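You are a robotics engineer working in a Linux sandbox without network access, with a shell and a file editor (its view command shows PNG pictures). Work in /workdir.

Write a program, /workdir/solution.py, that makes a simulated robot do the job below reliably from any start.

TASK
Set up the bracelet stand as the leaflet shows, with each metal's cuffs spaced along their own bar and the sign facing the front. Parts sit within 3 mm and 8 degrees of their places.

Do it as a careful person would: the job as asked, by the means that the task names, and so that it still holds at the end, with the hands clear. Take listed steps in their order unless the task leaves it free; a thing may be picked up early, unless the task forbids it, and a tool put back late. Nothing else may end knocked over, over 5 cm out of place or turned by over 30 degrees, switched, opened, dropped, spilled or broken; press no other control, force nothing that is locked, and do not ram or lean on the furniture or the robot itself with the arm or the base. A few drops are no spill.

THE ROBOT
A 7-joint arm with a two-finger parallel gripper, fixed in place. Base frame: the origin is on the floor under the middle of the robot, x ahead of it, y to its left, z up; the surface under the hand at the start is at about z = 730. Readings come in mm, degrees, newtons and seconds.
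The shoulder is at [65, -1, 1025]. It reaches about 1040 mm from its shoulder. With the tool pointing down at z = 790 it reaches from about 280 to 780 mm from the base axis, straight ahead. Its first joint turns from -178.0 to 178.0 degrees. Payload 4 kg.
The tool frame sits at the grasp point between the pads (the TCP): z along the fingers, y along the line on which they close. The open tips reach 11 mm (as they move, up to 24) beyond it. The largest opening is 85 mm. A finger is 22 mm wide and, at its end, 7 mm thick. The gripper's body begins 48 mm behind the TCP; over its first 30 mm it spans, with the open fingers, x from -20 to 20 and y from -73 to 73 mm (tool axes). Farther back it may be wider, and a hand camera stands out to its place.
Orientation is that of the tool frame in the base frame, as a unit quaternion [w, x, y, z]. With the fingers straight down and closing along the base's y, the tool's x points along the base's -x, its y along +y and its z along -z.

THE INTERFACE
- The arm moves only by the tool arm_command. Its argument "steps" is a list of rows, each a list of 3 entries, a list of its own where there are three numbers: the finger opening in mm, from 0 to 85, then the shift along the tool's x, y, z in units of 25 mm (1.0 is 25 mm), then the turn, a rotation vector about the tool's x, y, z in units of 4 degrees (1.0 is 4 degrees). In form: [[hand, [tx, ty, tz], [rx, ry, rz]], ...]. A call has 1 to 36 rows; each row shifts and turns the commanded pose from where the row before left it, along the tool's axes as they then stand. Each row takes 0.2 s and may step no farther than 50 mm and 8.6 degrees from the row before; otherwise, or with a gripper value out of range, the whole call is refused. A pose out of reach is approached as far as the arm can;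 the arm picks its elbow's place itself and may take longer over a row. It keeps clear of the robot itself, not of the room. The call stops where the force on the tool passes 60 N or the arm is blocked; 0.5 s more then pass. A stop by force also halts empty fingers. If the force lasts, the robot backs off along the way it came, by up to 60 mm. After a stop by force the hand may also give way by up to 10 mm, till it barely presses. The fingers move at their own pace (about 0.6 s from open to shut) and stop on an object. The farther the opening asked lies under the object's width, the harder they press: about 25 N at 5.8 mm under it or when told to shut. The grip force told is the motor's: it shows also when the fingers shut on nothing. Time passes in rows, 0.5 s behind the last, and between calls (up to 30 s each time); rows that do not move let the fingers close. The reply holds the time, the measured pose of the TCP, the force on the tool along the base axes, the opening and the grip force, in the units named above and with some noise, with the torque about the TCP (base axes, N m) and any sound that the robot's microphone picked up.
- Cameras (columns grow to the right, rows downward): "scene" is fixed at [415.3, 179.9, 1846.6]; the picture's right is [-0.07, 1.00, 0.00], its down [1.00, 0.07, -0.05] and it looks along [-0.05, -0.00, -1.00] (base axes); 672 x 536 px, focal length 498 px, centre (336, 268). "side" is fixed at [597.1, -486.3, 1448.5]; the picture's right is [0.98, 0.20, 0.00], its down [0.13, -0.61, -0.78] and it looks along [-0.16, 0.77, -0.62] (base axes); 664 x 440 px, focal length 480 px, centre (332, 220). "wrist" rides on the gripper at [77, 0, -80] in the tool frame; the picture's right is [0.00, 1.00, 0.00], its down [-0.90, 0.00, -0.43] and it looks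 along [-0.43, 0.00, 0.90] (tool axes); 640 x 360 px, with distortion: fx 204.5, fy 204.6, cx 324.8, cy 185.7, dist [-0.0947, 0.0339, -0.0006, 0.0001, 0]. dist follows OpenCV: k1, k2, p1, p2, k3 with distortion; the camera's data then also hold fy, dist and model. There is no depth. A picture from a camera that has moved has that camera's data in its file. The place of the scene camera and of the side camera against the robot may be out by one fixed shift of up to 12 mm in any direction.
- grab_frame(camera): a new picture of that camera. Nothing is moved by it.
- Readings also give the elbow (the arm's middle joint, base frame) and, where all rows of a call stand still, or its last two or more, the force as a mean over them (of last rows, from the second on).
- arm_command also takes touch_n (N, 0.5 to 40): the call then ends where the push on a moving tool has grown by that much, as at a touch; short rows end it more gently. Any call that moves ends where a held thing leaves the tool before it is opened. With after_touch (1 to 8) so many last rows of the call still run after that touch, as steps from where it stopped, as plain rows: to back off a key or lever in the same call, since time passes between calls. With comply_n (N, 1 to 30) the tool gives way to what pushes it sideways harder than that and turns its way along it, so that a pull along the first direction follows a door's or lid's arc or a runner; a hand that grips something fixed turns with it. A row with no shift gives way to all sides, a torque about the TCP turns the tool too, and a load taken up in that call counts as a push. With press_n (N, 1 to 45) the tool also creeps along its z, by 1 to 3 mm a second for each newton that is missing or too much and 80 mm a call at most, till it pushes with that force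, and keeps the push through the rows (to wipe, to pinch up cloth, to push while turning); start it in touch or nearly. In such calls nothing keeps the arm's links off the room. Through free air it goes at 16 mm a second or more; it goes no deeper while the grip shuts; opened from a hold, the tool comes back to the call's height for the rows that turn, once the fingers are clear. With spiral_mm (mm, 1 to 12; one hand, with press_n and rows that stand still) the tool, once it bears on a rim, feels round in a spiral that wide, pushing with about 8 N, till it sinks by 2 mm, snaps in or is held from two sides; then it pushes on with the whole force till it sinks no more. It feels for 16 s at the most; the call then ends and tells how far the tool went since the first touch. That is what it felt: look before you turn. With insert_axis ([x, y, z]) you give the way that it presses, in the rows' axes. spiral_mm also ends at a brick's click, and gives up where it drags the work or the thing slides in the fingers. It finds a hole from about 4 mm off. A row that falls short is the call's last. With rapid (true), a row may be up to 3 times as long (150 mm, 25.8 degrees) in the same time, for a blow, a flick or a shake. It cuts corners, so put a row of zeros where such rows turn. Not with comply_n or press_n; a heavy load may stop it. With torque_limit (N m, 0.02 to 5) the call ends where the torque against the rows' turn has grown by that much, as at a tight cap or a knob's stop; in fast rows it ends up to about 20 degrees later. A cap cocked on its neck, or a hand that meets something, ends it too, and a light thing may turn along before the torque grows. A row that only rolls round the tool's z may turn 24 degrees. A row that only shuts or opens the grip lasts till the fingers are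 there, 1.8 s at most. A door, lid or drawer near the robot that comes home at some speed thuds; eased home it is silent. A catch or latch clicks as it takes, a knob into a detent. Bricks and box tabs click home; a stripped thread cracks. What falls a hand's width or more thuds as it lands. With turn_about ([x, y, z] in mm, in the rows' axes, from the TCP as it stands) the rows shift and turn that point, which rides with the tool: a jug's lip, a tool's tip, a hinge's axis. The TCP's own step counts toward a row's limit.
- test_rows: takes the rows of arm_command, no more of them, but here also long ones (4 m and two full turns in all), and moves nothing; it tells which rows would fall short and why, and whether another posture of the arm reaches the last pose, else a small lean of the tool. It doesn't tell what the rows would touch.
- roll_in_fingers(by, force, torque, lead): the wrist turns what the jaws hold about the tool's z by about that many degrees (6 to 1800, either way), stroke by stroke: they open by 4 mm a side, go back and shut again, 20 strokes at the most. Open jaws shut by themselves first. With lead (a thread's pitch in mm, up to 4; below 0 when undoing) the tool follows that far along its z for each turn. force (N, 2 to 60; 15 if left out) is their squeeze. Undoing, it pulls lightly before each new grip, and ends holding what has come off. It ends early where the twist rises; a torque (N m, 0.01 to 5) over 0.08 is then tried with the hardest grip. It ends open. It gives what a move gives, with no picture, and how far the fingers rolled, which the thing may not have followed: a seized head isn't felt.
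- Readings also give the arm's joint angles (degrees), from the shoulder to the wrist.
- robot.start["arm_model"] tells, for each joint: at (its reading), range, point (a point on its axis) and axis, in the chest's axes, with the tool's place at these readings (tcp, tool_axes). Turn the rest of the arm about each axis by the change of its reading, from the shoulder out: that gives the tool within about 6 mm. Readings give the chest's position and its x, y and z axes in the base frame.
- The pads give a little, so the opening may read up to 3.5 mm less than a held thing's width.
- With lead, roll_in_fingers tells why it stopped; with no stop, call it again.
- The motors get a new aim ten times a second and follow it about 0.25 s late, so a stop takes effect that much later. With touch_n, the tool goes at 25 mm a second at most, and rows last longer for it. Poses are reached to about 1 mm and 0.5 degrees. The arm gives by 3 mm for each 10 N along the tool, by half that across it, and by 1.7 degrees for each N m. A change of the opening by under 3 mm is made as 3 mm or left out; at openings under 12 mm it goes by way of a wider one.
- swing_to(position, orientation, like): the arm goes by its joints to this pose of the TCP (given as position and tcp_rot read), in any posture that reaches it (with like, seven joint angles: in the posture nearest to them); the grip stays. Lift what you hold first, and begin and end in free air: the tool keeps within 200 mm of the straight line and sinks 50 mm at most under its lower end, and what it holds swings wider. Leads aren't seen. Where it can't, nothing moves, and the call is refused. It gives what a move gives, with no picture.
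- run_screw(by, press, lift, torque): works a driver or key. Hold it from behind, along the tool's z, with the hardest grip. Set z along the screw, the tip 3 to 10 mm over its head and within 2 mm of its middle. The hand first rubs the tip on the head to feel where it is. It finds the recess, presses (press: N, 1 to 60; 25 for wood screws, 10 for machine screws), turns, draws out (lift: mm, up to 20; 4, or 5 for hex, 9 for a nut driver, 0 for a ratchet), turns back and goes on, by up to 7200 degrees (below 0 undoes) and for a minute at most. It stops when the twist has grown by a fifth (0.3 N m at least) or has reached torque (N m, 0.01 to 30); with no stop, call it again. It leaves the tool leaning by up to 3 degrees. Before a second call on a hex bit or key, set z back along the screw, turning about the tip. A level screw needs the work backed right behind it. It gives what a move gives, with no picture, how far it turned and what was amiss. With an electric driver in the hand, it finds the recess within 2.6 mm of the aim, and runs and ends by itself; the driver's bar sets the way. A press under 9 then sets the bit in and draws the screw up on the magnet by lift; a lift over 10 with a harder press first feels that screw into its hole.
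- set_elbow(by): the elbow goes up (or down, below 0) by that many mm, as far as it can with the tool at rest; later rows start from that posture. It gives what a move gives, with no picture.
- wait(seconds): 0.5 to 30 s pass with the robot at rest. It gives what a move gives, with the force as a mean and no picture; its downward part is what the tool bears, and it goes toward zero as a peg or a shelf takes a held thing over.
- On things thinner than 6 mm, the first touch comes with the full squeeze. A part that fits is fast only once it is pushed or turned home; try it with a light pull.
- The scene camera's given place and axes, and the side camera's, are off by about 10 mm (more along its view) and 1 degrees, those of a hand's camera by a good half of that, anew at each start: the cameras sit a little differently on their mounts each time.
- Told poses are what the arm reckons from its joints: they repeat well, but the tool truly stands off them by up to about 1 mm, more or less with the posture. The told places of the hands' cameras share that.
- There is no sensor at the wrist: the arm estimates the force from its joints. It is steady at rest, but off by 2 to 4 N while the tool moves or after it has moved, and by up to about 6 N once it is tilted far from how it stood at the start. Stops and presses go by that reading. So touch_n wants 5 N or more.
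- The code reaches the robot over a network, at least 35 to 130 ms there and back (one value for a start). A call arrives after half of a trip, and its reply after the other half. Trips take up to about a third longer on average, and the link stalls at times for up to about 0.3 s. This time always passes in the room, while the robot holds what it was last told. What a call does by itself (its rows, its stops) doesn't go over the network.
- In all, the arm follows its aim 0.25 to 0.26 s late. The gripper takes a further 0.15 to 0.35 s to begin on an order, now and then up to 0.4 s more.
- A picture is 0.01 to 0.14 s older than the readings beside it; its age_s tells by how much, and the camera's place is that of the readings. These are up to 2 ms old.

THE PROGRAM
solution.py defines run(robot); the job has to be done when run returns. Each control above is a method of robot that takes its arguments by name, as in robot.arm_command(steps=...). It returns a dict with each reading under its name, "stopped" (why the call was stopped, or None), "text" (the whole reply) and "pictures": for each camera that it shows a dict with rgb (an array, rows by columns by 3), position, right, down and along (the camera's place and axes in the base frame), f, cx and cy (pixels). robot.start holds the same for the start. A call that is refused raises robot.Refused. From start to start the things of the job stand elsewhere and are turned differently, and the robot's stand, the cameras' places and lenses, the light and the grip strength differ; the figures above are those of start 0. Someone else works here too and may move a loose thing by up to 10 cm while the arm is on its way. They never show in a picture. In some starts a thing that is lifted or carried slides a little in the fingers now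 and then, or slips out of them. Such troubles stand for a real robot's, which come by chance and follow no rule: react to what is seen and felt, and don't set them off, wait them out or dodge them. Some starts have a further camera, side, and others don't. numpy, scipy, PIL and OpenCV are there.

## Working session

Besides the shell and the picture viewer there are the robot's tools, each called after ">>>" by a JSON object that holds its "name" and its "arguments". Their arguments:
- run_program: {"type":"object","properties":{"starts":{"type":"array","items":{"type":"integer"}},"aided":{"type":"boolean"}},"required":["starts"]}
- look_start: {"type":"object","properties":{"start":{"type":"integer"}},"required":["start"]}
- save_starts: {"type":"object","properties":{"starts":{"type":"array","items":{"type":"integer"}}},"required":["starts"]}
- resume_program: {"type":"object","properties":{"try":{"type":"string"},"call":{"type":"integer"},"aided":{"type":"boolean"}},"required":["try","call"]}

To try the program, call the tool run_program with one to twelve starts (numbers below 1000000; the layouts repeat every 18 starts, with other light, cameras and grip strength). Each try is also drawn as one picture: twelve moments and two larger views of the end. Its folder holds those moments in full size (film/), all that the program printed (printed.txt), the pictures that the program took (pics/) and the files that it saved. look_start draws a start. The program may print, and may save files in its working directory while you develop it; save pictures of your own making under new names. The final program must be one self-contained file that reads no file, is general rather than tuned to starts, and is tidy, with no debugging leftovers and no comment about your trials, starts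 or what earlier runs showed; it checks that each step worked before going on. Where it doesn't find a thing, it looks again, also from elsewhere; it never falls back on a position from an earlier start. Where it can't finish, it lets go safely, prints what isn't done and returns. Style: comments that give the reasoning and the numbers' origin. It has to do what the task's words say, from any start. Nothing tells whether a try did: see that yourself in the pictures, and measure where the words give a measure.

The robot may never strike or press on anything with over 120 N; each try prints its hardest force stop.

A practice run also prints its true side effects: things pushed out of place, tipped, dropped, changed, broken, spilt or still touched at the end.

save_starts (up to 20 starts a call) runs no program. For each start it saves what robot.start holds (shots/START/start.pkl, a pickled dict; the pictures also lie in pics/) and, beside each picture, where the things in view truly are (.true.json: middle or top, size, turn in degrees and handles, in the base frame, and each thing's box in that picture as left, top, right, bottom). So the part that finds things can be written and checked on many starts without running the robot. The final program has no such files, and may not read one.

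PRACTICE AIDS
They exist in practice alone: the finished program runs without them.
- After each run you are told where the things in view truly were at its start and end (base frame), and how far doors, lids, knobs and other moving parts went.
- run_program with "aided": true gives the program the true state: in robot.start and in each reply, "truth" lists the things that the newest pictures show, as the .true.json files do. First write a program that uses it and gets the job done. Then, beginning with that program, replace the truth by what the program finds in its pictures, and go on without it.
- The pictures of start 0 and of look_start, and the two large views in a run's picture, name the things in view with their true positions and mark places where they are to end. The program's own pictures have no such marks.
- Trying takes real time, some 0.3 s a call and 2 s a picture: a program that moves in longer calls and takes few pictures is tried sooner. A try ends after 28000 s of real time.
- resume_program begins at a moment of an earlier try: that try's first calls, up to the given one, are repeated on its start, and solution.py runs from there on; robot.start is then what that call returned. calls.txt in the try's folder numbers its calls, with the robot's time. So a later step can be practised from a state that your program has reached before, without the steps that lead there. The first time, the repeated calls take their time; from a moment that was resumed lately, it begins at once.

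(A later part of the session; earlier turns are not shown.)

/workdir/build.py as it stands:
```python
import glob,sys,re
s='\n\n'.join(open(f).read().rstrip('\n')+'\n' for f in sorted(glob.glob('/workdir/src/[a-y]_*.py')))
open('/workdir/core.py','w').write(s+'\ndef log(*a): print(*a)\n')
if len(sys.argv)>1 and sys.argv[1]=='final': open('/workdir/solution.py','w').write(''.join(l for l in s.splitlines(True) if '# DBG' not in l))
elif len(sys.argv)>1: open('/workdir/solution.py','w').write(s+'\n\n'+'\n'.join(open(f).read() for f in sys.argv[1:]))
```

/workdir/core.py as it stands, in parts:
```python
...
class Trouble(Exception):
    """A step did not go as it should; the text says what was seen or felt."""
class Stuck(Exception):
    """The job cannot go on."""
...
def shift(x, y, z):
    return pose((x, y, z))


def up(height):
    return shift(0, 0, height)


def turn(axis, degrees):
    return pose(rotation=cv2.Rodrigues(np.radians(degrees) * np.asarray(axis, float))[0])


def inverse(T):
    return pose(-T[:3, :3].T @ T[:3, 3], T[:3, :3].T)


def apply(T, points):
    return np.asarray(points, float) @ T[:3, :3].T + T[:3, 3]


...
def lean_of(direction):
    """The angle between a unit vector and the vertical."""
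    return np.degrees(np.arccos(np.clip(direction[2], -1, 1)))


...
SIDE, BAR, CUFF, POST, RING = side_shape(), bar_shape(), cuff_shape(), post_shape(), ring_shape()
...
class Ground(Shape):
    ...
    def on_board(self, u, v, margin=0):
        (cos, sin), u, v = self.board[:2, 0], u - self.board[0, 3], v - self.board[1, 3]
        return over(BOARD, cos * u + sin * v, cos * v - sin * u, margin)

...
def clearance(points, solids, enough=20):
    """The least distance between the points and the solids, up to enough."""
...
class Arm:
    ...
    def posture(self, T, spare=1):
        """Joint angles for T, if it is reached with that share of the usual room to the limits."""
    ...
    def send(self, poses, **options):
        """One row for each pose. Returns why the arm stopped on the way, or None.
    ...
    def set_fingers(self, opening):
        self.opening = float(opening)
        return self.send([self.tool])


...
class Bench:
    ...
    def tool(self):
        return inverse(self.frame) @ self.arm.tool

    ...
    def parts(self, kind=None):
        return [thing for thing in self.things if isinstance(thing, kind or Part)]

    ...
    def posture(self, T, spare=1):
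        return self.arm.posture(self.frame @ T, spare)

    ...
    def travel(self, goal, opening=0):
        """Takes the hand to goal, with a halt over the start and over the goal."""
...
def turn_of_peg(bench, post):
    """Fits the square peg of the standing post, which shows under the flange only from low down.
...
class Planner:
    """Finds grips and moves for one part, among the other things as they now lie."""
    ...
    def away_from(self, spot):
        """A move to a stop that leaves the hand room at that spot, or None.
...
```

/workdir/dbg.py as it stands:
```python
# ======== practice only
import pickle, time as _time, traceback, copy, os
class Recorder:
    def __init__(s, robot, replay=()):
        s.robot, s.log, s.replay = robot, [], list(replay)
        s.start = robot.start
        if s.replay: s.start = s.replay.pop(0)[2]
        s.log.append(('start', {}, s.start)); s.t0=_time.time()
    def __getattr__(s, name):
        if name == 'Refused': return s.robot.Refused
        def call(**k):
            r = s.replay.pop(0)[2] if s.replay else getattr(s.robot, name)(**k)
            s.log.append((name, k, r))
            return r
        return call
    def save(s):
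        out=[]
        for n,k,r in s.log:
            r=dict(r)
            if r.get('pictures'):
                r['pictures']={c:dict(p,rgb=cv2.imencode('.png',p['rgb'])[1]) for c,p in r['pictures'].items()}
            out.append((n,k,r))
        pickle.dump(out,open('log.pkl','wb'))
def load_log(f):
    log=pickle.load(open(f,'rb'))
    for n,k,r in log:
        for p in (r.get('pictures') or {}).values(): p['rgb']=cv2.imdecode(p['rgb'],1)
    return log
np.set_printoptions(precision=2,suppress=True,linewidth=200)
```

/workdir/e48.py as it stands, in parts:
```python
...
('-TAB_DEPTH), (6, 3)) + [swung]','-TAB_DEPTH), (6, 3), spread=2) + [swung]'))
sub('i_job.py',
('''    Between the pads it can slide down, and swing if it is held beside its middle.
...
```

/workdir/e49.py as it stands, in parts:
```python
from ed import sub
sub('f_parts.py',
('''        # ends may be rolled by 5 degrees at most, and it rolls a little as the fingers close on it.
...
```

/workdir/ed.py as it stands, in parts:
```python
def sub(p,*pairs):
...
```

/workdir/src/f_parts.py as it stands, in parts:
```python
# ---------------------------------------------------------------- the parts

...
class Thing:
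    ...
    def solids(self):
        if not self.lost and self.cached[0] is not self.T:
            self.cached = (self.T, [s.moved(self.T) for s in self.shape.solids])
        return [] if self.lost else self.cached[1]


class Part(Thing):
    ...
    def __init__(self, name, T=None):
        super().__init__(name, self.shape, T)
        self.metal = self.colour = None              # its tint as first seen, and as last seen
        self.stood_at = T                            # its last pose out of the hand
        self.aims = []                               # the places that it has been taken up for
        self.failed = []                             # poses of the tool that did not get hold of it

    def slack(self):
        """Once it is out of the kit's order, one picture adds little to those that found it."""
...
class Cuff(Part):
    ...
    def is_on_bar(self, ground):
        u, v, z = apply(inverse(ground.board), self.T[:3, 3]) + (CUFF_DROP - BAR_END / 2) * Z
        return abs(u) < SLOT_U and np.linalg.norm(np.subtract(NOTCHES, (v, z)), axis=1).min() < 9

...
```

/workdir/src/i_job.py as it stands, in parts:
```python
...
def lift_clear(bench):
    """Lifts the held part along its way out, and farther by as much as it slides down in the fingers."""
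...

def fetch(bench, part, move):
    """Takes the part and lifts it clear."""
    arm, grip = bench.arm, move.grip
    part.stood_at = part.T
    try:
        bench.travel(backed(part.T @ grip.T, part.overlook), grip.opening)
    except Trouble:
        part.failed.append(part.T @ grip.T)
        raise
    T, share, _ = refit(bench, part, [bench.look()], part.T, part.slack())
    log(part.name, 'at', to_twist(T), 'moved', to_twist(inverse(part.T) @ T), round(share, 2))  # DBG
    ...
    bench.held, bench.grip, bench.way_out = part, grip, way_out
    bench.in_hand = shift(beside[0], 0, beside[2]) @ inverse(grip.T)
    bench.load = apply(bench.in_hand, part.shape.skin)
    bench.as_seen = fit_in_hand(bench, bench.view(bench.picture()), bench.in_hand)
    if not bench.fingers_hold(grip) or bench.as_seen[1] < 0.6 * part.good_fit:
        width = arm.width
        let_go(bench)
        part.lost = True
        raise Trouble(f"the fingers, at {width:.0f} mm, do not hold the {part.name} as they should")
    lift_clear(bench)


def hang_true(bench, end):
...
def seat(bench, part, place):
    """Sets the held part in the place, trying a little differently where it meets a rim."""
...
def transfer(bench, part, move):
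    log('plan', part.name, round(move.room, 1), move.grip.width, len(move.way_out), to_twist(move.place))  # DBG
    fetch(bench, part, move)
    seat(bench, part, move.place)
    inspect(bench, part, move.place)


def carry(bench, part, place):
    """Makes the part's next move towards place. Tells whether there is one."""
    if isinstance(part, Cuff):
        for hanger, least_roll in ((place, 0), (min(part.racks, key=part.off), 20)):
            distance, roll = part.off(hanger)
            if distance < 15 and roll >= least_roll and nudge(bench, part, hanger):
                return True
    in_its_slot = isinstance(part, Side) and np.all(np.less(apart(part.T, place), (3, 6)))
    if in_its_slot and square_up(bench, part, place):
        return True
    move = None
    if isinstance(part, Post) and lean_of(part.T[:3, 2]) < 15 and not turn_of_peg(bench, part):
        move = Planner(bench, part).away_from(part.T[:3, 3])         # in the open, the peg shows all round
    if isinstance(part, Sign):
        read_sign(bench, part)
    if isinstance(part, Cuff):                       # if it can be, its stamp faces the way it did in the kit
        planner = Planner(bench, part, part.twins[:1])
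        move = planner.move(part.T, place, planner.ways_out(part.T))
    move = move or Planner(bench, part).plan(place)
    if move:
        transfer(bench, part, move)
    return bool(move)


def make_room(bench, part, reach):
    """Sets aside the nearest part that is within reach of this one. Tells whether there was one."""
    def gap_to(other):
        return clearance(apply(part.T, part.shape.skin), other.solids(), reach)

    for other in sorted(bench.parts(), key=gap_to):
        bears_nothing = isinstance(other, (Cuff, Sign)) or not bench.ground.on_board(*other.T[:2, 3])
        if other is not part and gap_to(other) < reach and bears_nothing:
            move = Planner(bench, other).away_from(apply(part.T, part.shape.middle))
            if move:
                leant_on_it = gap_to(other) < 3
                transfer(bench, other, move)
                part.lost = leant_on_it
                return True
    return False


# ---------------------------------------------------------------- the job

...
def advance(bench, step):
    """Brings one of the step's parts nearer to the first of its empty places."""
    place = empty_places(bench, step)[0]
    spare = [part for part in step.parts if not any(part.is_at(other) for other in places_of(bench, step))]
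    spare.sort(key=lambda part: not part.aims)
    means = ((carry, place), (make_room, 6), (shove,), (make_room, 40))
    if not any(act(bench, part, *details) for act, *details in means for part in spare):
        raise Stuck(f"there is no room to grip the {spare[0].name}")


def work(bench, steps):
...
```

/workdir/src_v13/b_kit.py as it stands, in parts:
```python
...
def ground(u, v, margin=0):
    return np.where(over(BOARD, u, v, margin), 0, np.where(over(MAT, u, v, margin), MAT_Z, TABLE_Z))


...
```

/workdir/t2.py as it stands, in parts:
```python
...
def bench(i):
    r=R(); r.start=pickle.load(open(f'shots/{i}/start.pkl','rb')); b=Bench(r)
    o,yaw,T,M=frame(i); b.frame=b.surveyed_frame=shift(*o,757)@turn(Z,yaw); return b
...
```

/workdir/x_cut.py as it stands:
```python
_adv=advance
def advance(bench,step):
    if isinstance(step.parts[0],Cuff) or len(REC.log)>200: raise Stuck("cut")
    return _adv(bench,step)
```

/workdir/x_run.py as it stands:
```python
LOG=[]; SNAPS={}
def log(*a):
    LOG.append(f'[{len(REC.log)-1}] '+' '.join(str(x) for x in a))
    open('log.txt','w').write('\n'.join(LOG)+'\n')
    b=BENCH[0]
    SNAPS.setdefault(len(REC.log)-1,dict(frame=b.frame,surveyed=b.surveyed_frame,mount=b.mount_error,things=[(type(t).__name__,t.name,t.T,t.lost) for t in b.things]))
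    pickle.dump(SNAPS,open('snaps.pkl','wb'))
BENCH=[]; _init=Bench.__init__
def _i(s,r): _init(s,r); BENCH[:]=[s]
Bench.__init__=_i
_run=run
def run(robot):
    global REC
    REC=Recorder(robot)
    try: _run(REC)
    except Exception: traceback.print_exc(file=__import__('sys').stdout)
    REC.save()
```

```bash
cd /workdir && cat x_drop.py; cat > e50.py <<'EOF'
from ed import sub
sub('i_job.py',
(('def make_room(','# ------------------------------------------'+'---------------------- the job'),
'''def set_aside(bench, part, spot=None):
    """Moves the part well away from that spot, or from where it is. Tells whether there is a way."""
    move = Planner(bench, part).away_from(part.T[:3, 3] if spot is None else spot)
    if move:
        transfer(bench, part, move)
    return bool(move)


def first_to_go(bench, part):
    """What to take away so as to be rid of this part: the cuffs on it, or else the part itself.
    Sides, post and rings stay once they stand on the board, as they may bear more."""
    if isinstance(part, Bar):
        return [cuff for cuff in bench.parts(Cuff) if cuff.is_on_bar(bench.ground)
                and clearance(apply(cuff.T, CUFF.skin), part.solids()) < 5] or [part]
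    stands = bench.ground.on_board(*part.T[:2, 3]) and abs(part.T[2, 2]) > 0.9
    return [] if stands and isinstance(part, (Side, Post, Ring)) else [part]


def make_room(bench, part, reach, headroom=0):
    """Sets aside the nearest part within reach of this one, or of the headroom over it. Tells
    whether there was one."""
    column = np.vstack([apply(up(z) @ part.T, part.shape.skin) for z in range(0, headroom + 1, 20)])
    gaps = {other: clearance(column, other.solids(), reach) for other in bench.parts() if other is not part}
    near = sorted((other for other in gaps if gaps[other] < reach), key=gaps.get)
    for other in (first for other in near for first in first_to_go(bench, other) if first is not part):
        leant_on_it = clearance(apply(part.T, part.shape.skin), other.solids()) < 3
        if set_aside(bench, other, apply(part.T, part.shape.middle)):
            part.lost, part.hemmed = leant_on_it, True
            return True
    return False


'''),
('''    spare.sort(key=lambda part: not part.aims)
    means = ((carry, place), (make_room, 6), (shove,), (make_room, 40))
''','''    spare.sort(key=lambda part: not part.aims)
    # A part that room has been made for is taken out before that room is filled again.
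    spare = [part for part in bench.parts() if part.hemmed] or spare
    means = ((carry, place) if spare[0] in step.parts else (set_aside,),
             (make_room, 6), (shove,), (make_room, 40, 120))
'''),
('''    fetch(bench, part, move)
    seat(bench, part, move.place)
''','''    fetch(bench, part, move)
    seat(bench, part, move.place)
'''),
('''        raise Trouble(f"the fingers, at {width:.0f} mm, do not hold the {part.name} as they should")
    lift_clear(bench)
''','''        raise Trouble(f"the fingers, at {width:.0f} mm, do not hold the {part.name} as they should")
    lift_clear(bench)
    part.hemmed = False
'''),
('''    move = None
    if isinstance(part, Post) and lean_of(part.T[:3, 2]) < 15 and not turn_of_peg(bench, part):
        move = Planner(bench, part).away_from(part.T[:3, 3])         # in the open, the peg shows all round
''','''    in_doubt = isinstance(part, Post) and lean_of(part.T[:3, 2]) < 15 and not turn_of_peg(bench, part)
    if in_doubt and set_aside(bench, part):          # in the open, the peg shows all round
        return True
    move = None
'''))
sub('f_parts.py',
('''        self.failed = []                             # poses of the tool that did not get hold of it
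''','''        self.failed = []                             # poses of the tool that did not get hold of it
        self.hemmed = False                          # whether others have been moved to get at it
'''))
EOF
python3 e50.py; python3 build.py dbg.py x_cut.py x_run.py; python3 names.py | grep -v "unused local"; awk 'length>110 && !/# DBG/' src/*.py
```

```text
# practice only: lets chosen parts fall
ODDS=dict(Side=0.0,Bar=0.0,Cuff=0.35,Post=0.3,Ring=0.2,Sign=0.4); LATE=0.8; TOSS=0
_move,_fetch=Bench.move,fetch
class D: rng=None; plan=None; done=set()
def fetch(bench,part,move):
    if D.rng is None: D.rng=np.random.default_rng(int(bench.robot.start['pictures']['wrist']['rgb'].sum())+SEED)
    D.plan=None
    if id(part) not in D.done and D.rng.random()<ODDS[type(part).__name__]:
        D.plan=['z',D.rng.uniform(25,180),0] if D.rng.random()>LATE else ['s',D.rng.uniform(300,650),0]
        if D.plan[0]=='z' and D.rng.random()<TOSS: D.plan=['t',50,0]
    D.done.add(id(part)); _fetch(bench,part,move)
def move(self,path,step,touch=None):
    if self.held and D.plan:
        fine=along_path([self.tool]+list(path),3); last=self.tool
        for k,T in enumerate(fine):
            D.plan[2]+=apart(last,T)[0]; last=T
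            if D.plan[2]>D.plan[1]:
                plan,D.plan=D.plan,None
                _move(self,fine[:k+1],step,touch)
                if plan[0]=='t':
                    p=self.held; s=D.rng.choice([-1,1])
                    if isinstance(p,Bar): G=shift(-D.rng.uniform(22,30)*(1 if self.tool[0,3]>-250 else -1),0,-20)@self.tool
                    elif isinstance(p,Sign): G=shift(0,D.rng.uniform(20,50),0)@self.tool@turn(X,s*20)
                    else: G=self.tool@turn(heading(D.rng.uniform(0,360)),35)
                    _move(self,[G],12)
                log('DROP',self.held.name,plan[0],round(plan[1]),(self.tool@self.in_hand)[:3,3])
                self.arm.set_fingers(min(self.grip.width+(5 if plan[0]!='t' else 16),85)); self.arm.send([self.arm.tool]*2); self.arm.opening=0.
                return _move(self,[up(0.5)@self.tool]*4,step)
    return _move(self,path,step,touch)
Bench.move=move
SEED=1
unused globals ['run']
unused methods []
stored never loaded []
```

```bash
cd /workdir && cat x_mess.py | cut -c1-200 | head -40; cut -c1-200 x_state.py | head -30; cat mkstate.py | cut -c1-220
```

```text
def cuff_steps(b):
    steps=[]
    for k in (2,1,0):
        (v,floor)=NOTCHES[k]; row=sorted([t for t in b.things if t.name==CUFF_METALS[k]+' cuff'],key=lambda c:c.T[0,3])
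        steps.append(Step(row,[shift(u,v,floor + BAR_END / 2-CUFF_DROP) for u in CUFF_PLACES]))
    return steps
def tilts(robot):
    r=robot.grab_frame(camera='wrist'); T=r['truth']; T=T if isinstance(T,list) else T['things']
    print([t['tilt'] for t in T if 'cuff' in t['name']])
def run(robot):
    b=resumed(robot); BENCH[:]=[b]
    log('survey',1,to_twist(b.surveyed_frame),to_twist(b.mount_error))
    steps=cuff_steps(b)
    for s,rolls in zip(steps,((70,-15,-40),(12,40,-70),(-25,20,-50))):
        for c,p,r in zip(s.parts,s.places,rolls):
            c.aims=[p]
            for _ in range(3):
                if c.off(p@turn(X,r))[1]>9:
                    try:
                        nudge(b,c,p@turn(X,r)); gauge(b,c)
                    except Trouble as t:
                        print('mess',t)
                        if b.held: put_back(b)
                        find_all(b)
    leave(b); tilts(robot); log('MESSED')
    work(b,steps); leave(b); tilts(robot)

def resumed(robot):
    b=Bench.__new__(Bench); b.robot=robot
    class R: start=dict(robot.start,**{'arm_model': {'at': [76.01, 17.79, 1.8, 79.81, -0.56, 82.43, 105.77], 'range': [[-175.0, 175.0], [-126.0, 126.0], [-175.0, 175.0], [2.0, 145.0], [-175.0, 175.0],
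    b.arm=Arm(R); b.arm.robot=robot; b.arm.note(robot.wait(seconds=0.5)); b.arm.opening=float(round(b.arm.width))
    b.told_mount=np.array([[-0.001087676465487773, -0.9031786677454977, -0.42926345184440606, 77.71585016320246], [0.9999993919186928, -0.0009042428854207171, -0.000631274147275045, -0.255149247003487
    b.frame=np.array([[0.7067750125767026, 0.7074374240062334, 0.001171628195710498, 469.14377700602955], [-0.7074378054355049, 0.7067755917752311, -0.00011963013379552408, 337.54108593033715], [-0.00
    b.held=b.grip=b.in_hand=b.as_seen=b.load=b.way_out=None; b.things=[]
    for c,n,T,lost in [('Side', 'side', [[0.9999950285313384, -0.0024512141427294933, 0.001983547789653099, 100.09254253678183], [0.002453715880298658, 0.9999961960904833, -0.001259794801706529, 0.754
        t=Thing(n,LEAFLET,np.array(T)) if c=='Thing' else globals()[c](n,np.array(T)); t.lost=lost; b.things.append(t)
    return b
"""mkstate.py RUN K -> x_state.py with resume(robot) giving a bench as at that call"""
from off import *
run,k=sys.argv[1],int(sys.argv[2])
b,lg,at=snap(run,k)
L=lambda a:None if a is None else np.asarray(a).tolist()
st=lg[0][2]
keep={x:st[x] for x in ('arm_model','chest position','chest axes','position','tcp_rot')}
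open('x_state.py','w').write(f'''
def resumed(robot):
    b=Bench.__new__(Bench); b.robot=robot
    class R: start=dict(robot.start,**{keep!r})
    b.arm=Arm(R); b.arm.robot=robot; b.arm.note(robot.wait(seconds=0.5)); b.arm.opening=float(round(b.arm.width))
    b.told_mount=np.array({L(b.told_mount)}); b.mount_error=np.array({L(b.mount_error)})
    b.frame=np.array({L(b.frame)}); b.surveyed_frame=np.array({L(b.surveyed_frame)})
    b.held=b.grip=b.in_hand=b.as_seen=b.load=b.way_out=None; b.things=[]
    for c,n,T,lost in {[(type(t).__name__,t.name,L(t.T),t.lost) for t in b.things]!r}:
        t=Thing(n,LEAFLET,np.array(T)) if c=='Thing' else globals()[c](n,np.array(T)); t.lost=lost; b.things.append(t)
    return b
''')
for t in b.things: print(t.name,t.T[:3,3].round(0),t.lost)
```

```bash
cd /workdir && cat > x_under.py <<'EOF'
# practice only: lets one cuff fall between the bars
_seat,_adv=seat,advance
class U: n=0; done=False; which=None; v=0
def seat(bench,part,place):
    if U.which is None:
        rng=np.random.default_rng(int(bench.robot.start['pictures']['wrist']['rgb'].sum()))
        U.which=int(rng.choice([1,2,2,4])); U.v=float(rng.choice([-31,31])); U.u=rng.uniform(10,40) if U.which<4 else 27
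    if isinstance(part,Cuff) and not U.done:
        U.n+=1
        if U.n==U.which:
            U.done=True; z=(135 if U.v>0 else 105)+(22 if U.which==4 and U.v>0 else 0)
            for yaw in (90,-90):
                G=shift(U.u,U.v,z)@turn(Z,yaw)@inverse(bench.in_hand)
                if bench.posture(G) is not None: break
            bench.travel(up(50)@G); bench.move([G],12,touch=8)
            log('DROP',part.name,(bench.tool@bench.in_hand)[:3,3])
            bench.arm.set_fingers(18); bench.arm.send([bench.arm.tool]*2); bench.arm.opening=0.
            bench.move([up(20)@bench.tool]*2,4)
    return _seat(bench,part,place)
def advance(bench,step):
    name=step.parts[0].name
    if U.done and ('copper' in name or ('brass' in name and U.which<4)) or len(REC.log)>1300: raise Stuck("cut")
    return _adv(bench,step)
EOF
python3 build.py dbg.py x_under.py x_run.py
```

```text
(no output)
```

>>> {"name": "run_program", "arguments": {"starts": [183,130,116,11], "aided": true}}

```text
start 183: the program ran to its end; ended at 1594 s after 687 calls; force stops 0; side effects: none; picture: runs/059_start183/film.png
truly, at the start (base frame, mm): stepped side middle [252.0, 654.0, 811.0], turned -45.0 degrees; stepped side middle [286.0, 620.0, 811.0], turned -45.0 degrees; velvet bar middle [316.0, 576.0, 751.0], turned 45.0 degrees; velvet bar middle [355.0, 537.0, 751.0], turned 45.0 degrees; velvet bar middle [394.0, 499.0, 751.0], turned 45.0 degrees; copper cuff middle [728.0, 122.0, 776.0], turned -45.0 degrees; copper cuff middle [623.0, 86.0, 776.0], turned -45.0 degrees; copper cuff middle [832.0, 159.0, 776.0], turned -45.0 degrees; brass cuff middle [691.0, 18.0, 776.0], turned -45.0 degrees; brass cuff middle [694.0, 156.0, 776.0], turned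 -45.0 degrees; brass cuff middle [798.0, 193.0, 776.0], turned -45.0 degrees; aluminium cuff middle [764.0, 227.0, 776.0], turned -45.0 degrees; aluminium cuff middle [762.0, 88.0, 776.0], turned -45.0 degrees; aluminium cuff middle [657.0, 52.0, 776.0], turned -45.0 degrees; shop sign middle [230.0, 433.0, 760.0], turned -45.0 degrees; ring post middle [593.0, 444.0, 776.0], turned 62.0 degrees
truly, at the end (base frame, mm): stepped side middle [398.0, 408.0, 816.0], turned -45.0 degrees; stepped side middle [540.0, 267.0, 816.0], turned -45.0 degrees; velvet bar middle [512.0, 382.0, 878.0], turned -45.0 degrees; velvet bar middle [468.0, 338.0, 848.0], turned -45.0 degrees; velvet bar middle [425.0, 294.0, 818.0], turned -45.0 degrees; copper cuff middle [728.0, 122.0, 776.0], turned -45.0 degrees; copper cuff middle [623.0, 86.0, 776.0], turned -45.0 degrees; copper cuff middle [832.0, 159.0, 776.0], turned -45.0 degrees; brass cuff middle [691.0, 18.0, 776.0], turned -45.0 degrees; brass cuff middle [694.0, 156.0, 776.0], turned -45.0 degrees; brass cuff middle [798.0, 193.0, 776.0], turned -45.0 degrees; aluminium cuff middle [512.0, 381.0, 865.0], turned -45.0 degrees; aluminium cuff middle [474.0, 421.0, 865.0], turned -45.0 degrees; aluminium cuff middle [551.0, 342.0, 865.0], turned -45.0 degrees; shop sign middle [230.0, 433.0, 760.0], turned -45.0 degrees; ring post middle [593.0, 444.0, 776.0], turned 62.0 degrees
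Trouble: the aluminium cuff slipped out of the fingers.
Stopped: cut.
Not in place: brass cuff, brass cuff, brass cuff, copper cuff, copper cuff, copper cuff, post, brass ring, silver ring, sign.

start 130: the program ran to its end; ended at 967 s after 452 calls; force stops 0; side effects: none; picture: runs/059_start130/film.png
truly, at the start (base frame, mm): stepped side middle [182.0, 654.0, 811.0], turned -45.0 degrees; stepped side middle [216.0, 620.0, 811.0], turned -45.0 degrees; velvet bar middle [245.0, 576.0, 751.0], turned 45.0 degrees; velvet bar middle [284.0, 537.0, 751.0], turned 45.0 degrees; velvet bar middle [323.0, 499.0, 751.0], turned 45.0 degrees; copper cuff middle [657.0, 122.0, 776.0], turned -45.0 degrees; copper cuff middle [552.0, 86.0, 776.0], turned -45.0 degrees; copper cuff middle [762.0, 159.0, 776.0], turned -45.0 degrees; brass cuff middle [620.0, 18.0, 776.0], turned -45.0 degrees; brass cuff middle [623.0, 156.0, 776.0], turned -45.0 degrees; brass cuff middle [728.0, 193.0, 776.0], turned -45.0 degrees; aluminium cuff middle [694.0, 227.0, 776.0], turned -45.0 degrees; aluminium cuff middle [691.0, 88.0, 776.0], turned -45.0 degrees; aluminium cuff middle [586.0, 52.0, 776.0], turned -45.0 degrees; shop sign middle [159.0, 433.0, 760.0], turned -45.0 degrees; ring post middle [416.0, 105.0, 767.0], turned -86.0 degrees
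truly, at the end (base frame, mm): stepped side middle [328.0, 409.0, 816.0], turned -45.0 degrees; stepped side middle [469.0, 267.0, 816.0], turned -45.0 degrees; velvet bar middle [443.0, 381.0, 878.0], turned -45.0 degrees; velvet bar middle [399.0, 338.0, 848.0], turned -45.0 degrees; velvet bar middle [355.0, 294.0, 818.0], turned -45.0 degrees; copper cuff middle [657.0, 122.0, 776.0], turned -45.0 degrees; copper cuff middle [552.0, 86.0, 776.0], turned -45.0 degrees; copper cuff middle [762.0, 159.0, 776.0], turned -45.0 degrees; brass cuff middle [620.0, 18.0, 776.0], turned -45.0 degrees; brass cuff middle [623.0, 156.0, 776.0], turned -45.0 degrees; brass cuff middle [728.0, 193.0, 776.0], turned -45.0 degrees; aluminium cuff middle [443.0, 381.0, 865.0], turned -45.0 degrees; aluminium cuff middle [481.0, 343.0, 865.0], turned -46.0 degrees; aluminium cuff middle [405.0, 421.0, 865.0], turned -45.0 degrees; shop sign middle [159.0, 433.0, 760.0], turned -45.0 degrees; ring post middle [416.0, 105.0, 767.0], turned -86.0 degrees
Trouble: the aluminium cuff slipped out of the fingers.
Stopped: cut.
Not in place: brass cuff, brass cuff, brass cuff, copper cuff, copper cuff, copper cuff, post, brass ring, silver ring, sign.

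start 116: the program ran to its end; ended at 3529 s after 1568 calls; force stops 0; side effects: none; picture: runs/059_start116/film.png
truly, at the start (base frame, mm): stepped side middle [252.0, 513.0, 811.0], turned -45.0 degrees; stepped side middle [286.0, 479.0, 811.0], turned -45.0 degrees; velvet bar middle [316.0, 435.0, 751.0], turned 45.0 degrees; velvet bar middle [355.0, 396.0, 751.0], turned 45.0 degrees; velvet bar middle [394.0, 357.0, 751.0], turned 45.0 degrees; copper cuff middle [728.0, -19.0, 776.0], turned -45.0 degrees; copper cuff middle [623.0, -56.0, 776.0], turned -45.0 degrees; copper cuff middle [832.0, 18.0, 776.0], turned -45.0 degrees; brass cuff middle [691.0, -124.0, 776.0], turned -45.0 degrees; brass cuff middle [694.0, 15.0, 776.0], turned -45.0 degrees; brass cuff middle [798.0, 52.0, 776.0], turned -45.0 degrees; aluminium cuff middle [764.0, 86.0, 776.0], turned -45.0 degrees; aluminium cuff middle [762.0, -53.0, 776.0], turned -45.0 degrees; aluminium cuff middle [657.0, -90.0, 776.0], turned -45.0 degrees; shop sign middle [230.0, 292.0, 760.0], turned -45.0 degrees; ring post middle [631.0, 3.0, 776.0], turned 48.0 degrees
truly, at the end (base frame, mm): stepped side middle [398.0, 268.0, 816.0], turned -45.0 degrees; stepped side middle [543.0, 123.0, 816.0], turned -45.0 degrees; velvet bar middle [515.0, 238.0, 878.0], turned -45.0 degrees; velvet bar middle [468.0, 195.0, 856.0], turned -46.0 degrees; velvet bar middle [424.0, 153.0, 818.0], turned -45.0 degrees; copper cuff middle [728.0, -19.0, 776.0], turned -45.0 degrees; copper cuff middle [623.0, -56.0, 776.0], turned -45.0 degrees; copper cuff middle [832.0, 18.0, 776.0], turned -45.0 degrees; brass cuff middle [440.0, 438.0, 745.0], turned 47.0 degrees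; brass cuff middle [433.0, 235.0, 839.0], turned -46.0 degrees; brass cuff middle [470.0, 194.0, 844.0], turned -46.0 degrees; aluminium cuff middle [556.0, 199.0, 865.0], turned -45.0 degrees; aluminium cuff middle [517.0, 238.0, 865.0], turned -45.0 degrees; aluminium cuff middle [478.0, 275.0, 865.0], turned -45.0 degrees; shop sign middle [230.0, 292.0, 760.0], turned -45.0 degrees; ring post middle [631.0, 3.0, 776.0], turned 48.0 degrees
Trouble: the brass cuff slipped out of the fingers.
Stopped: cut.
Not in place: side, bar, aluminium cuff, aluminium cuff, aluminium cuff, brass cuff, brass cuff, brass cuff, copper cuff, copper cuff, copper cuff, post, brass ring, silver ring, sign.

start 11: the program ran to its end; ended at 2732 s after 1166 calls; force stops 0; side effects: none; picture: runs/059_start11/film.png
truly, at the start (base frame, mm): stepped side middle [441.0, 184.0, 811.0], turned -90.0 degrees; stepped side middle [441.0, 136.0, 811.0], turned -90.0 degrees; velvet bar middle [431.0, 84.0, 751.0], turned 0.0 degrees; velvet bar middle [431.0, 29.0, 751.0], turned 0.0 degrees; velvet bar middle [431.0, -26.0, 751.0], turned 0.0 degrees; copper cuff middle [401.0, -528.0, 776.0], turned -90.0 degrees; copper cuff middle [301.0, -480.0, 776.0], turned -90.0 degrees; copper cuff middle [501.0, -576.0, 776.0], turned -90.0 degrees; brass cuff middle [301.0, -576.0, 776.0], turned -90.0 degrees; brass cuff middle [401.0, -480.0, 776.0], turned -90.0 degrees; brass cuff middle [501.0, -528.0, 776.0], turned -90.0 degrees; aluminium cuff middle [501.0, -480.0, 776.0], turned -90.0 degrees; aluminium cuff middle [401.0, -576.0, 776.0], turned -90.0 degrees; aluminium cuff middle [301.0, -528.0, 776.0], turned -90.0 degrees; shop sign middle [269.0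, 44.0, 760.0], turned -90.0 degrees; ring post middle [589.0, 3.0, 767.0], turned 102.0 degrees
truly, at the end (base frame, mm): stepped side middle [371.0, -93.0, 816.0], turned -90.0 degrees; stepped side middle [371.0, -292.0, 816.0], turned -90.0 degrees; velvet bar middle [440.0, -201.0, 890.0], turned -86.0 degrees; velvet bar middle [371.0, -192.0, 848.0], turned -90.0 degrees; velvet bar middle [309.0, -192.0, 818.0], turned -90.0 degrees; copper cuff middle [401.0, -528.0, 776.0], turned -90.0 degrees; copper cuff middle [301.0, -480.0, 776.0], turned -90.0 degrees; copper cuff middle [501.0, -576.0, 776.0], turned -90.0 degrees; brass cuff middle [465.0, 21.0, 745.0], turned 4.0 degrees; brass cuff middle [300.0, -528.0, 776.0], turned -90.0 degrees; brass cuff middle [301.0, -576.0, 776.0], turned -90.0 degrees; aluminium cuff middle [439.0, -192.0, 763.0], turned 51.0 degrees; aluminium cuff middle [436.0, -146.0, 867.0], turned -87.0 degrees; aluminium cuff middle [434.0, -130.0, 870.0], turned -81.0 degrees; shop sign middle [269.0, 44.0, 760.0], turned -90.0 degrees; ring post middle [589.0, 3.0, 767.0], turned 102.0 degrees
Trouble: the brass cuff slipped out of the fingers.
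Trouble: the brass cuff slipped out of the fingers.
Trouble: the aluminium cuff does not go into its place.
Stopped: the aluminium cuff is nowhere to be seen.
Not in place: bar, aluminium cuff, aluminium cuff, aluminium cuff, brass cuff, brass cuff, brass cuff, copper cuff, copper cuff, copper cuff, post, brass ring, silver ring, sign.
```

```bash
cd /workdir && ls && cp -r src src_v15 && wc -l src/*.py && for s in 183 130 116 11; do echo == $s; grep -n "seat" runs/059_start$s/log.txt | head -20; done
```

```text
__pycache__
build.py
cal7.pkl
calls.py
clr.py
core.py
cover.py
dbg.py
drops.py
e1.py
e10.py
e11.py
e12.py
e13.py
e14.py
e15.py
e16.py
e17.py
e18.py
e19.py
e2.py
e20.py
e21.py
e22.py
e23.py
e24.py
e25.py
e26.py
e27.py
e28.py
e29.py
e3.py
e30.py
e31.py
e32.py
e33.py
e34.py
e35.py
e36.py
e37.py
e38.py
e39.py
e4.py
e40.py
e41.py
e42.py
e43.py
e44.py
e45.py
e46.py
e47.py
e48.py
e49.py
e5.py
e50.py
e6.py
e7.py
e8.py
e9.py
ed.py
exp1.py
exp2.py
exp3.py
exp4.py
extra.py
lg.py
lib0.py
m1.py
m2.py
m3.py
m4.py
m5.py
m6.py
meas.py
mkpart.py
mkstate.py
mont.py
names.py
o1.txt
o2.txt
off.py
pic.py
pics
rows.txt
runs
shots
show.py
sl.sh
slips.py
solution.py
src
src_v1
src_v10
src_v11
src_v12
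src_v13
src_v14
src_v2
src_v3
src_v4
src_v5
src_v6
src_v7
src_v8
src_v9
start0
t1.py
t10.py
t100.py
t101.py
t102.py
t103.py
t104.py
t105.py
t11.py
t12.py
t13.py
t14.py
t15.py
t16.py
t17.py
t18.py
t19.py
t2.py
t20.py
t21.py
t22.py
t23.py
t24.py
t25.py
t26.py
t27.py
t28.py
t29.py
t3.py
t30.py
t31.py
t32.py
t33.py
t34.py
t35.py
t36.py
t37.py
t38.py
t39.py
t4.py
t40.py
t41.py
t42.py
t43.py
t44.py
t45.py
t46.py
t47.py
t48.py
t49.py
t5.py
t50.py
t51.py
t52.py
t53.py
t54.py
t55.py
t56.py
t57.py
t58.py
t59.py
t6.py
t60.py
t61.py
t62.py
t63.py
t64.py
t65.py
t66.py
t67.py
t68.py
t69.py
t7.py
t70.py
t71.py
t72.py
t73.py
t74.py
t75.py
t76.py
t77.py
t78.py
t79.py
t8.py
t80.py
t81.py
t82.py
t83.py
t84.py
t85.py
t86.py
t87.py
t88.py
t9.py
t90.py
t91.py
t92.py
t93.py
t94.py
t95.py
t96.py
t97.py
t98.py
t99.py
v
v_a.png
v_b.png
x_cuff.py
x_cut.py
x_drop.py
x_fine.py
x_high.py
x_mess.py
x_post.py
x_push.py
x_rail.py
x_run.py
x_sign.py
x_state.py
x_state116.py
x_survey.py
x_truth2.py
x_truth_only.py
x_under.py
x_views.py
   255 src/a_geometry.py
   201 src/b_kit.py
   300 src/c_vision.py
   126 src/d_arm.py
   227 src/e_bench.py
   288 src/f_parts.py
   453 src/g_survey.py
   245 src/h_plan.py
   418 src/i_job.py
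  2513 total
== 183
27:[153]   seat 0 False [ 0.54 -0.56  0.43] [0.0, -0.1, 0.8] [29.5, 37.7, 3.3, 90.8, -7.9, 42.1, 23.4]
36:[178]   seat 0 False [-0.63  0.18  0.92] [1.8, -1.2, 2.4] [51.1, 41.2, 1.6, 81.5, -1.3, 57.1, -4.4]
45:[204]   seat 0 False [0.33 0.34 0.36] [0.9, -0.1, 1.1] [46.8, 37.4, 22.3, 97.9, -19.0, 48.4, -60.6]
53:[229]   seat 0 False [-0.66  0.17  0.36] [1.6, -0.1, 1.9] [48.2, 40.9, 19.3, 82.8, -14.4, 59.2, -70.5]
61:[253]   seat 0 False [ 0.5  -0.01  1.21] [1.9, 0.2, 0.4] [46.1, 47.4, 18.3, 63.1, -14.0, 73.0, -74.2]
94:[380]   seat 0 True [ 0.22 -0.39 12.06] [0.1, -0.1, 0.8] [48.2, 41.1, 5.1, 74.5, -3.6, 63.9, 1.9]
99:[386]   seat 1 True [0.13 0.07 6.75] [0.2, -0.3, 0.6] [47.6, 40.6, 4.1, 75.7, -3.1, 62.4, 2.1]
102:[391]   seat 2 False [1.13 0.94 3.3 ] [-1.3, -2.5, 7.3] [47.2, 38.2, 3.3, 81.0, -2.5, 55.6, 1.8]
124:[454]   seat 0 False [0.54 0.26 2.97] [-0.4, -1.2, 5.9] [42.1, 39.8, 4.3, 80.8, -3.8, 54.9, 8.5]
137:[488]   seat 0 False [0.15 0.86 1.31] [0.3, -0.1, 1.5] [63.0, 51.2, -14.4, 83.6, 18.5, 49.5, 50.2]
145:[516]   seat 0 False [-0.31  0.5   1.13] [-1.0, -0.4, 2.7] [54.4, 59.4, -9.4, 62.1, 9.3, 59.1, 115.8]
153:[546]   seat 0 False [0.72 0.62 1.98] [-0.8, 0.4, 4.8] [7.5, 56.3, 2.4, 65.0, 4.5, 66.0, 37.2]
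161:[567]   seat 0 False [-0.15 -0.04  0.37] [1.1, -0.2, 0.3] [47.5, 36.7, 17.9, 98.5, -14.4, 47.4, -68.1]
169:[594]   seat 0 False [-0.42 -0.12  0.69] [1.1, 0.7, 1.5] [48.1, 40.5, 19.4, 83.6, -14.6, 58.3, -70.2]
177:[617]   seat 0 False [-0.63 -0.15  0.59] [0.7, -0.1, 3.1] [34.2, 43.9, -0.3, 72.3, 0.2, 63.8, 10.6]
== 130
24:[65]   seat 0 False [ 0.12 -0.23  0.42] [1.4, -0.6, -0.7] [31.4, 29.5, -0.3, 102.0, -3.6, 38.6, 16.0]
33:[87]   seat 0 False [-0.52  0.11  0.46] [0.4, -1.3, 1.5] [58.2, 36.4, 2.9, 91.1, -2.0, 52.3, -9.8]
41:[112]   seat 0 False [ 0.24  0.67 -0.04] [0.7, -0.1, -0.6] [53.4, 30.5, 22.0, 112.1, -18.5, 38.1, -64.6]
49:[137]   seat 0 False [-0.11 -0.38  0.21] [-0.8, -0.6, 0.0] [53.7, 35.6, 18.4, 93.4, -12.6, 55.0, -76.2]
57:[163]   seat 0 False [-0.06  0.98  0.26] [-0.3, -0.4, 0.2] [52.3, 40.3, 18.4, 78.0, -13.1, 65.0, -77.5]
65:[186]   seat 0 False [0.29 0.15 0.43] [-0.7, -1.1, 1.9] [47.6, 37.4, -5.7, 86.2, 4.6, 56.5, -9.3]
89:[272]   seat 0 False [0.84 0.46 1.37] [1.2, 0.3, 2.3] [46.0, 36.6, 2.1, 86.9, -1.3, 56.2, 1.5]
100:[307]   seat 0 False [-0.37  0.75  1.11] [-0.1, -0.9, 1.0] [51.9, 64.7, -22.7, 53.3, 22.5, 65.9, 63.2]
108:[338]   seat 0 False [-0.04 -0.11  1.12] [-0.5, 0.5, 0.2] [74.6, 61.2, 8.6, 60.8, 2.8, 73.1, 34.2]
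116:[356]   seat 0 False [ 0.25  0.54 -0.06] [0.4, -0.2, 0.3] [50.8, 34.4, 14.0, 95.3, -9.8, 51.8, -78.1]
125:[383]   seat 0 False [-0.41  0.37 -0.18] [-0.5, -0.4, -0.8] [51.5, 68.7, 16.5, 68.6, 50.9, 56.7, -124.7]
133:[402]   seat 0 False [ 0.47 -0.15  0.42] [1.2, 0.1, 2.1] [26.8, 39.0, -19.9, 85.5, 14.6, 58.0, -5.6]
== 116
15:[62]   seat 0 False [0.61 0.17 1.34] [2.0, 2.2, 0.8] [10.6, 32.8, -1.4, 100.3, -7.6, 38.8, 38.9]
23:[86]   seat 0 False [0.21 0.72 2.61] [0.1, 1.5, 5.1] [38.3, 30.7, 0.6, 102.9, -1.0, 46.4, 8.2]
31:[112]   seat 0 False [-0.19  0.75 -0.09] [0.5, 1.2, -1.6] [28.9, 30.5, 18.9, 111.0, -16.3, 39.7, -44.8]
39:[138]   seat 0 False [-0.54 -0.06  0.88] [0.2, 0.5, -0.9] [31.3, 31.6, 13.2, 99.9, -10.0, 48.8, -58.5]
47:[163]   seat 0 False [0.31 0.53 2.95] [-0.5, 1.1, 2.6] [32.5, 40.4, 11.0, 76.2, -5.3, 69.9, -66.8]
55:[187]   seat 0 False [0.58 0.57 0.47] [0.6, 1.1, 0.5] [33.4, 32.3, 0.3, 95.1, -0.3, 52.5, 12.0]
67:[223]   seat 0 False [0.17 0.04 1.51] [-0.3, 0.4, 3.3] [31.2, 33.5, 6.7, 92.7, -4.5, 53.9, 22.1]
77:[256]   seat 0 False [0.43 0.21 1.85] [-0.1, 0.0, 2.9] [19.2, 36.0, -2.9, 88.0, 2.2, 56.0, 22.2]
123:[450]   seat 0 False [-0.22 -0.45  0.71] [-0.2, -0.7, 0.1] [25.9, 29.1, -7.9, 109.0, 6.1, 42.3, 7.7]
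135:[484]   seat 0 False [0.54 0.09 1.27] [0.2, 0.1, 2.9] [21.7, 28.0, -1.4, 111.5, -2.0, 35.6, 23.7]
145:[514]   seat 0 False [-0.23  1.69  2.97] [-1.1, 1.3, 2.8] [-18.4, 47.6, -0.5, 84.3, -19.8, 42.8, 77.6]
167:[634]   seat 0 False [ 0.43 -0.09 -1.17] [0.2, -0.1, 0.9] [-10.1, 52.5, 20.2, 74.8, -38.3, 54.2, -90.0]
184:[736]   seat 0 False [-0.67  0.65  2.34] [-1.5, -1.8, 3.5] [33.0, 61.9, 20.7, 75.4, 33.8, 49.9, -83.8]
193:[754]   seat 0 False [0.16 0.58 2.11] [-0.7, -0.1, 2.9] [44.2, 46.9, -10.5, 92.4, 13.0, 41.2, 119.1]
201:[783]   seat 0 False [-0.88  0.28  1.78] [-0.9, 0.0, 4.8] [60.7, 47.6, -2.8, 124.8, -103.6, 35.0, -10.6]
209:[800]   seat 0 False [-0.52 -0.15  1.35] [-0.8, -0.2, 4.1] [38.1, 36.7, 20.9, 84.8, -13.5, 60.7, -59.4]
217:[823]   seat 0 False [-0.07  0.71  0.84] [-0.6, -0.2, 4.8] [30.8, 32.4, -3.6, 95.0, 2.2, 52.5, 9.7]
237:[894]   seat 0 False [-0.55  0.08  0.87] [1.0, -0.3, 2.7] [15.8, 35.3, -17.5, 91.8, 12.1, 54.8, 8.1]
247:[929]   seat 0 False [-0.01 -0.53  1.33] [-0.4, 0.0, 3.4] [21.9, 35.8, 1.7, 88.2, -1.3, 56.0, 24.9]
259:[964]   seat 0 False [-0.61 -0.8   0.73] [-0.7, -0.7, 3.2] [52.9, 53.6, 5.9, 77.0, -5.9, 49.6, -90.7]
== 11
27:[156]   seat 0 False [0.18 0.1  0.89] [0.5, -1.7, 0.6] [-40.6, 26.7, 10.2, 112.9, -21.2, 35.9, 66.3]
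35:[181]   seat 0 False [-0.12 -0.35  1.62] [-0.8, -1.1, 3.3] [-12.1, 20.4, 5.5, 122.5, -3.5, 37.5, 20.1]
43:[207]   seat 0 False [ 0.08 -0.41 -0.08] [3.6, -1.9, 0.7] [-29.1, 24.7, 20.8, 123.1, -16.0, 34.3, -28.8]
52:[233]   seat 0 False [-0.07 -0.08  1.05] [2.1, -0.6, 0.9] [-28.9, 25.8, 10.3, 111.0, -8.0, 47.5, -46.2]
60:[258]   seat 0 False [-0.01  0.12 -0.42] [1.1, -1.5, 0.9] [-27.5, 27.0, 3.6, 101.2, -1.3, 53.0, -58.4]
68:[283]   seat 0 False [0.25 1.13 0.92] [1.9, -1.1, 3.9] [-40.4, 23.8, -24.5, 114.0, 13.8, 44.5, 8.0]
79:[318]   seat 0 False [0.41 1.04 1.69] [0.1, -2.0, 4.7] [-29.4, 24.2, -0.1, 110.0, -0.1, 45.7, 29.4]
90:[353]   seat 0 False [0.51 0.18 2.64] [1.7, -1.3, 5.9] [-33.4, 26.8, 3.7, 105.1, -2.7, 47.8, 38.2]
130:[522]   seat 0 False [0.3  0.26 1.51] [0.0, -1.9, 3.8] [-40.3, 20.9, -18.0, 126.0, 11.3, 34.5, 14.3]
141:[554]   seat 0 False [0.74 0.27 1.24] [-0.2, -0.7, 4.6] [-39.3, 22.7, -6.0, 121.7, 3.5, 35.6, 30.5]
153:[605]   seat 0 False [-0.29  1.53  1.93] [1.5, -0.5, 4.3] [-79.9, 47.9, -6.4, 84.3, -14.2, 45.0, 86.0]
162:[623]   seat 0 False [ 0.44 -0.43  4.21] [-0.5, 0.7, 7.3] [-90.3, 55.8, -13.1, 76.1, -20.8, 47.4, 97.4]
170:[642]   seat 0 False [-0.28 -0.2   0.95] [-0.6, -1.0, 1.4] [8.7, 61.4, -23.3, 63.5, 23.9, 59.5, 57.1]
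219:[865]   seat 0 True [0.4  0.44 7.71] [0.8, 0.0, 1.1] [-15.6, 24.5, 25.7, 113.5, -13.8, 45.8, -40.8]
222:[872]   seat 1 True [-0.03  0.45  7.57] [0.1, -1.8, 0.5] [-15.6, 24.5, 25.7, 113.6, -13.7, 45.7, -40.6]
225:[879]   seat 2 True [0.33 0.27 6.95] [0.6, -2.7, 1.7] [-15.8, 24.9, 25.8, 113.2, -13.8, 46.0, -40.6]
228:[886]   seat 3 True [0.33 0.03 6.59] [0.7, -1.6, 0.7] [-15.4, 24.3, 25.8, 114.2, -13.9, 45.1, -40.8]
231:[893]   seat 4 True [0.55 0.08 9.54] [0.9, -1.8, 1.0] [-19.4, 21.2, 24.1, 118.5, -18.9, 39.7, -33.7]
233:[899]   seat 5 False [0.48 0.25 0.9 ] [0.0, -2.9, 2.8] [-13.1, 28.7, 26.6, 109.0, -10.6, 51.0, -45.1]
242:[929]   seat 0 True [ 0.75 -0.07 56.27] [0.1, -2.7, 0.0] [-22.1, 42.7, 23.2, 107.4, 60.7, 18.7, -108.4]
```

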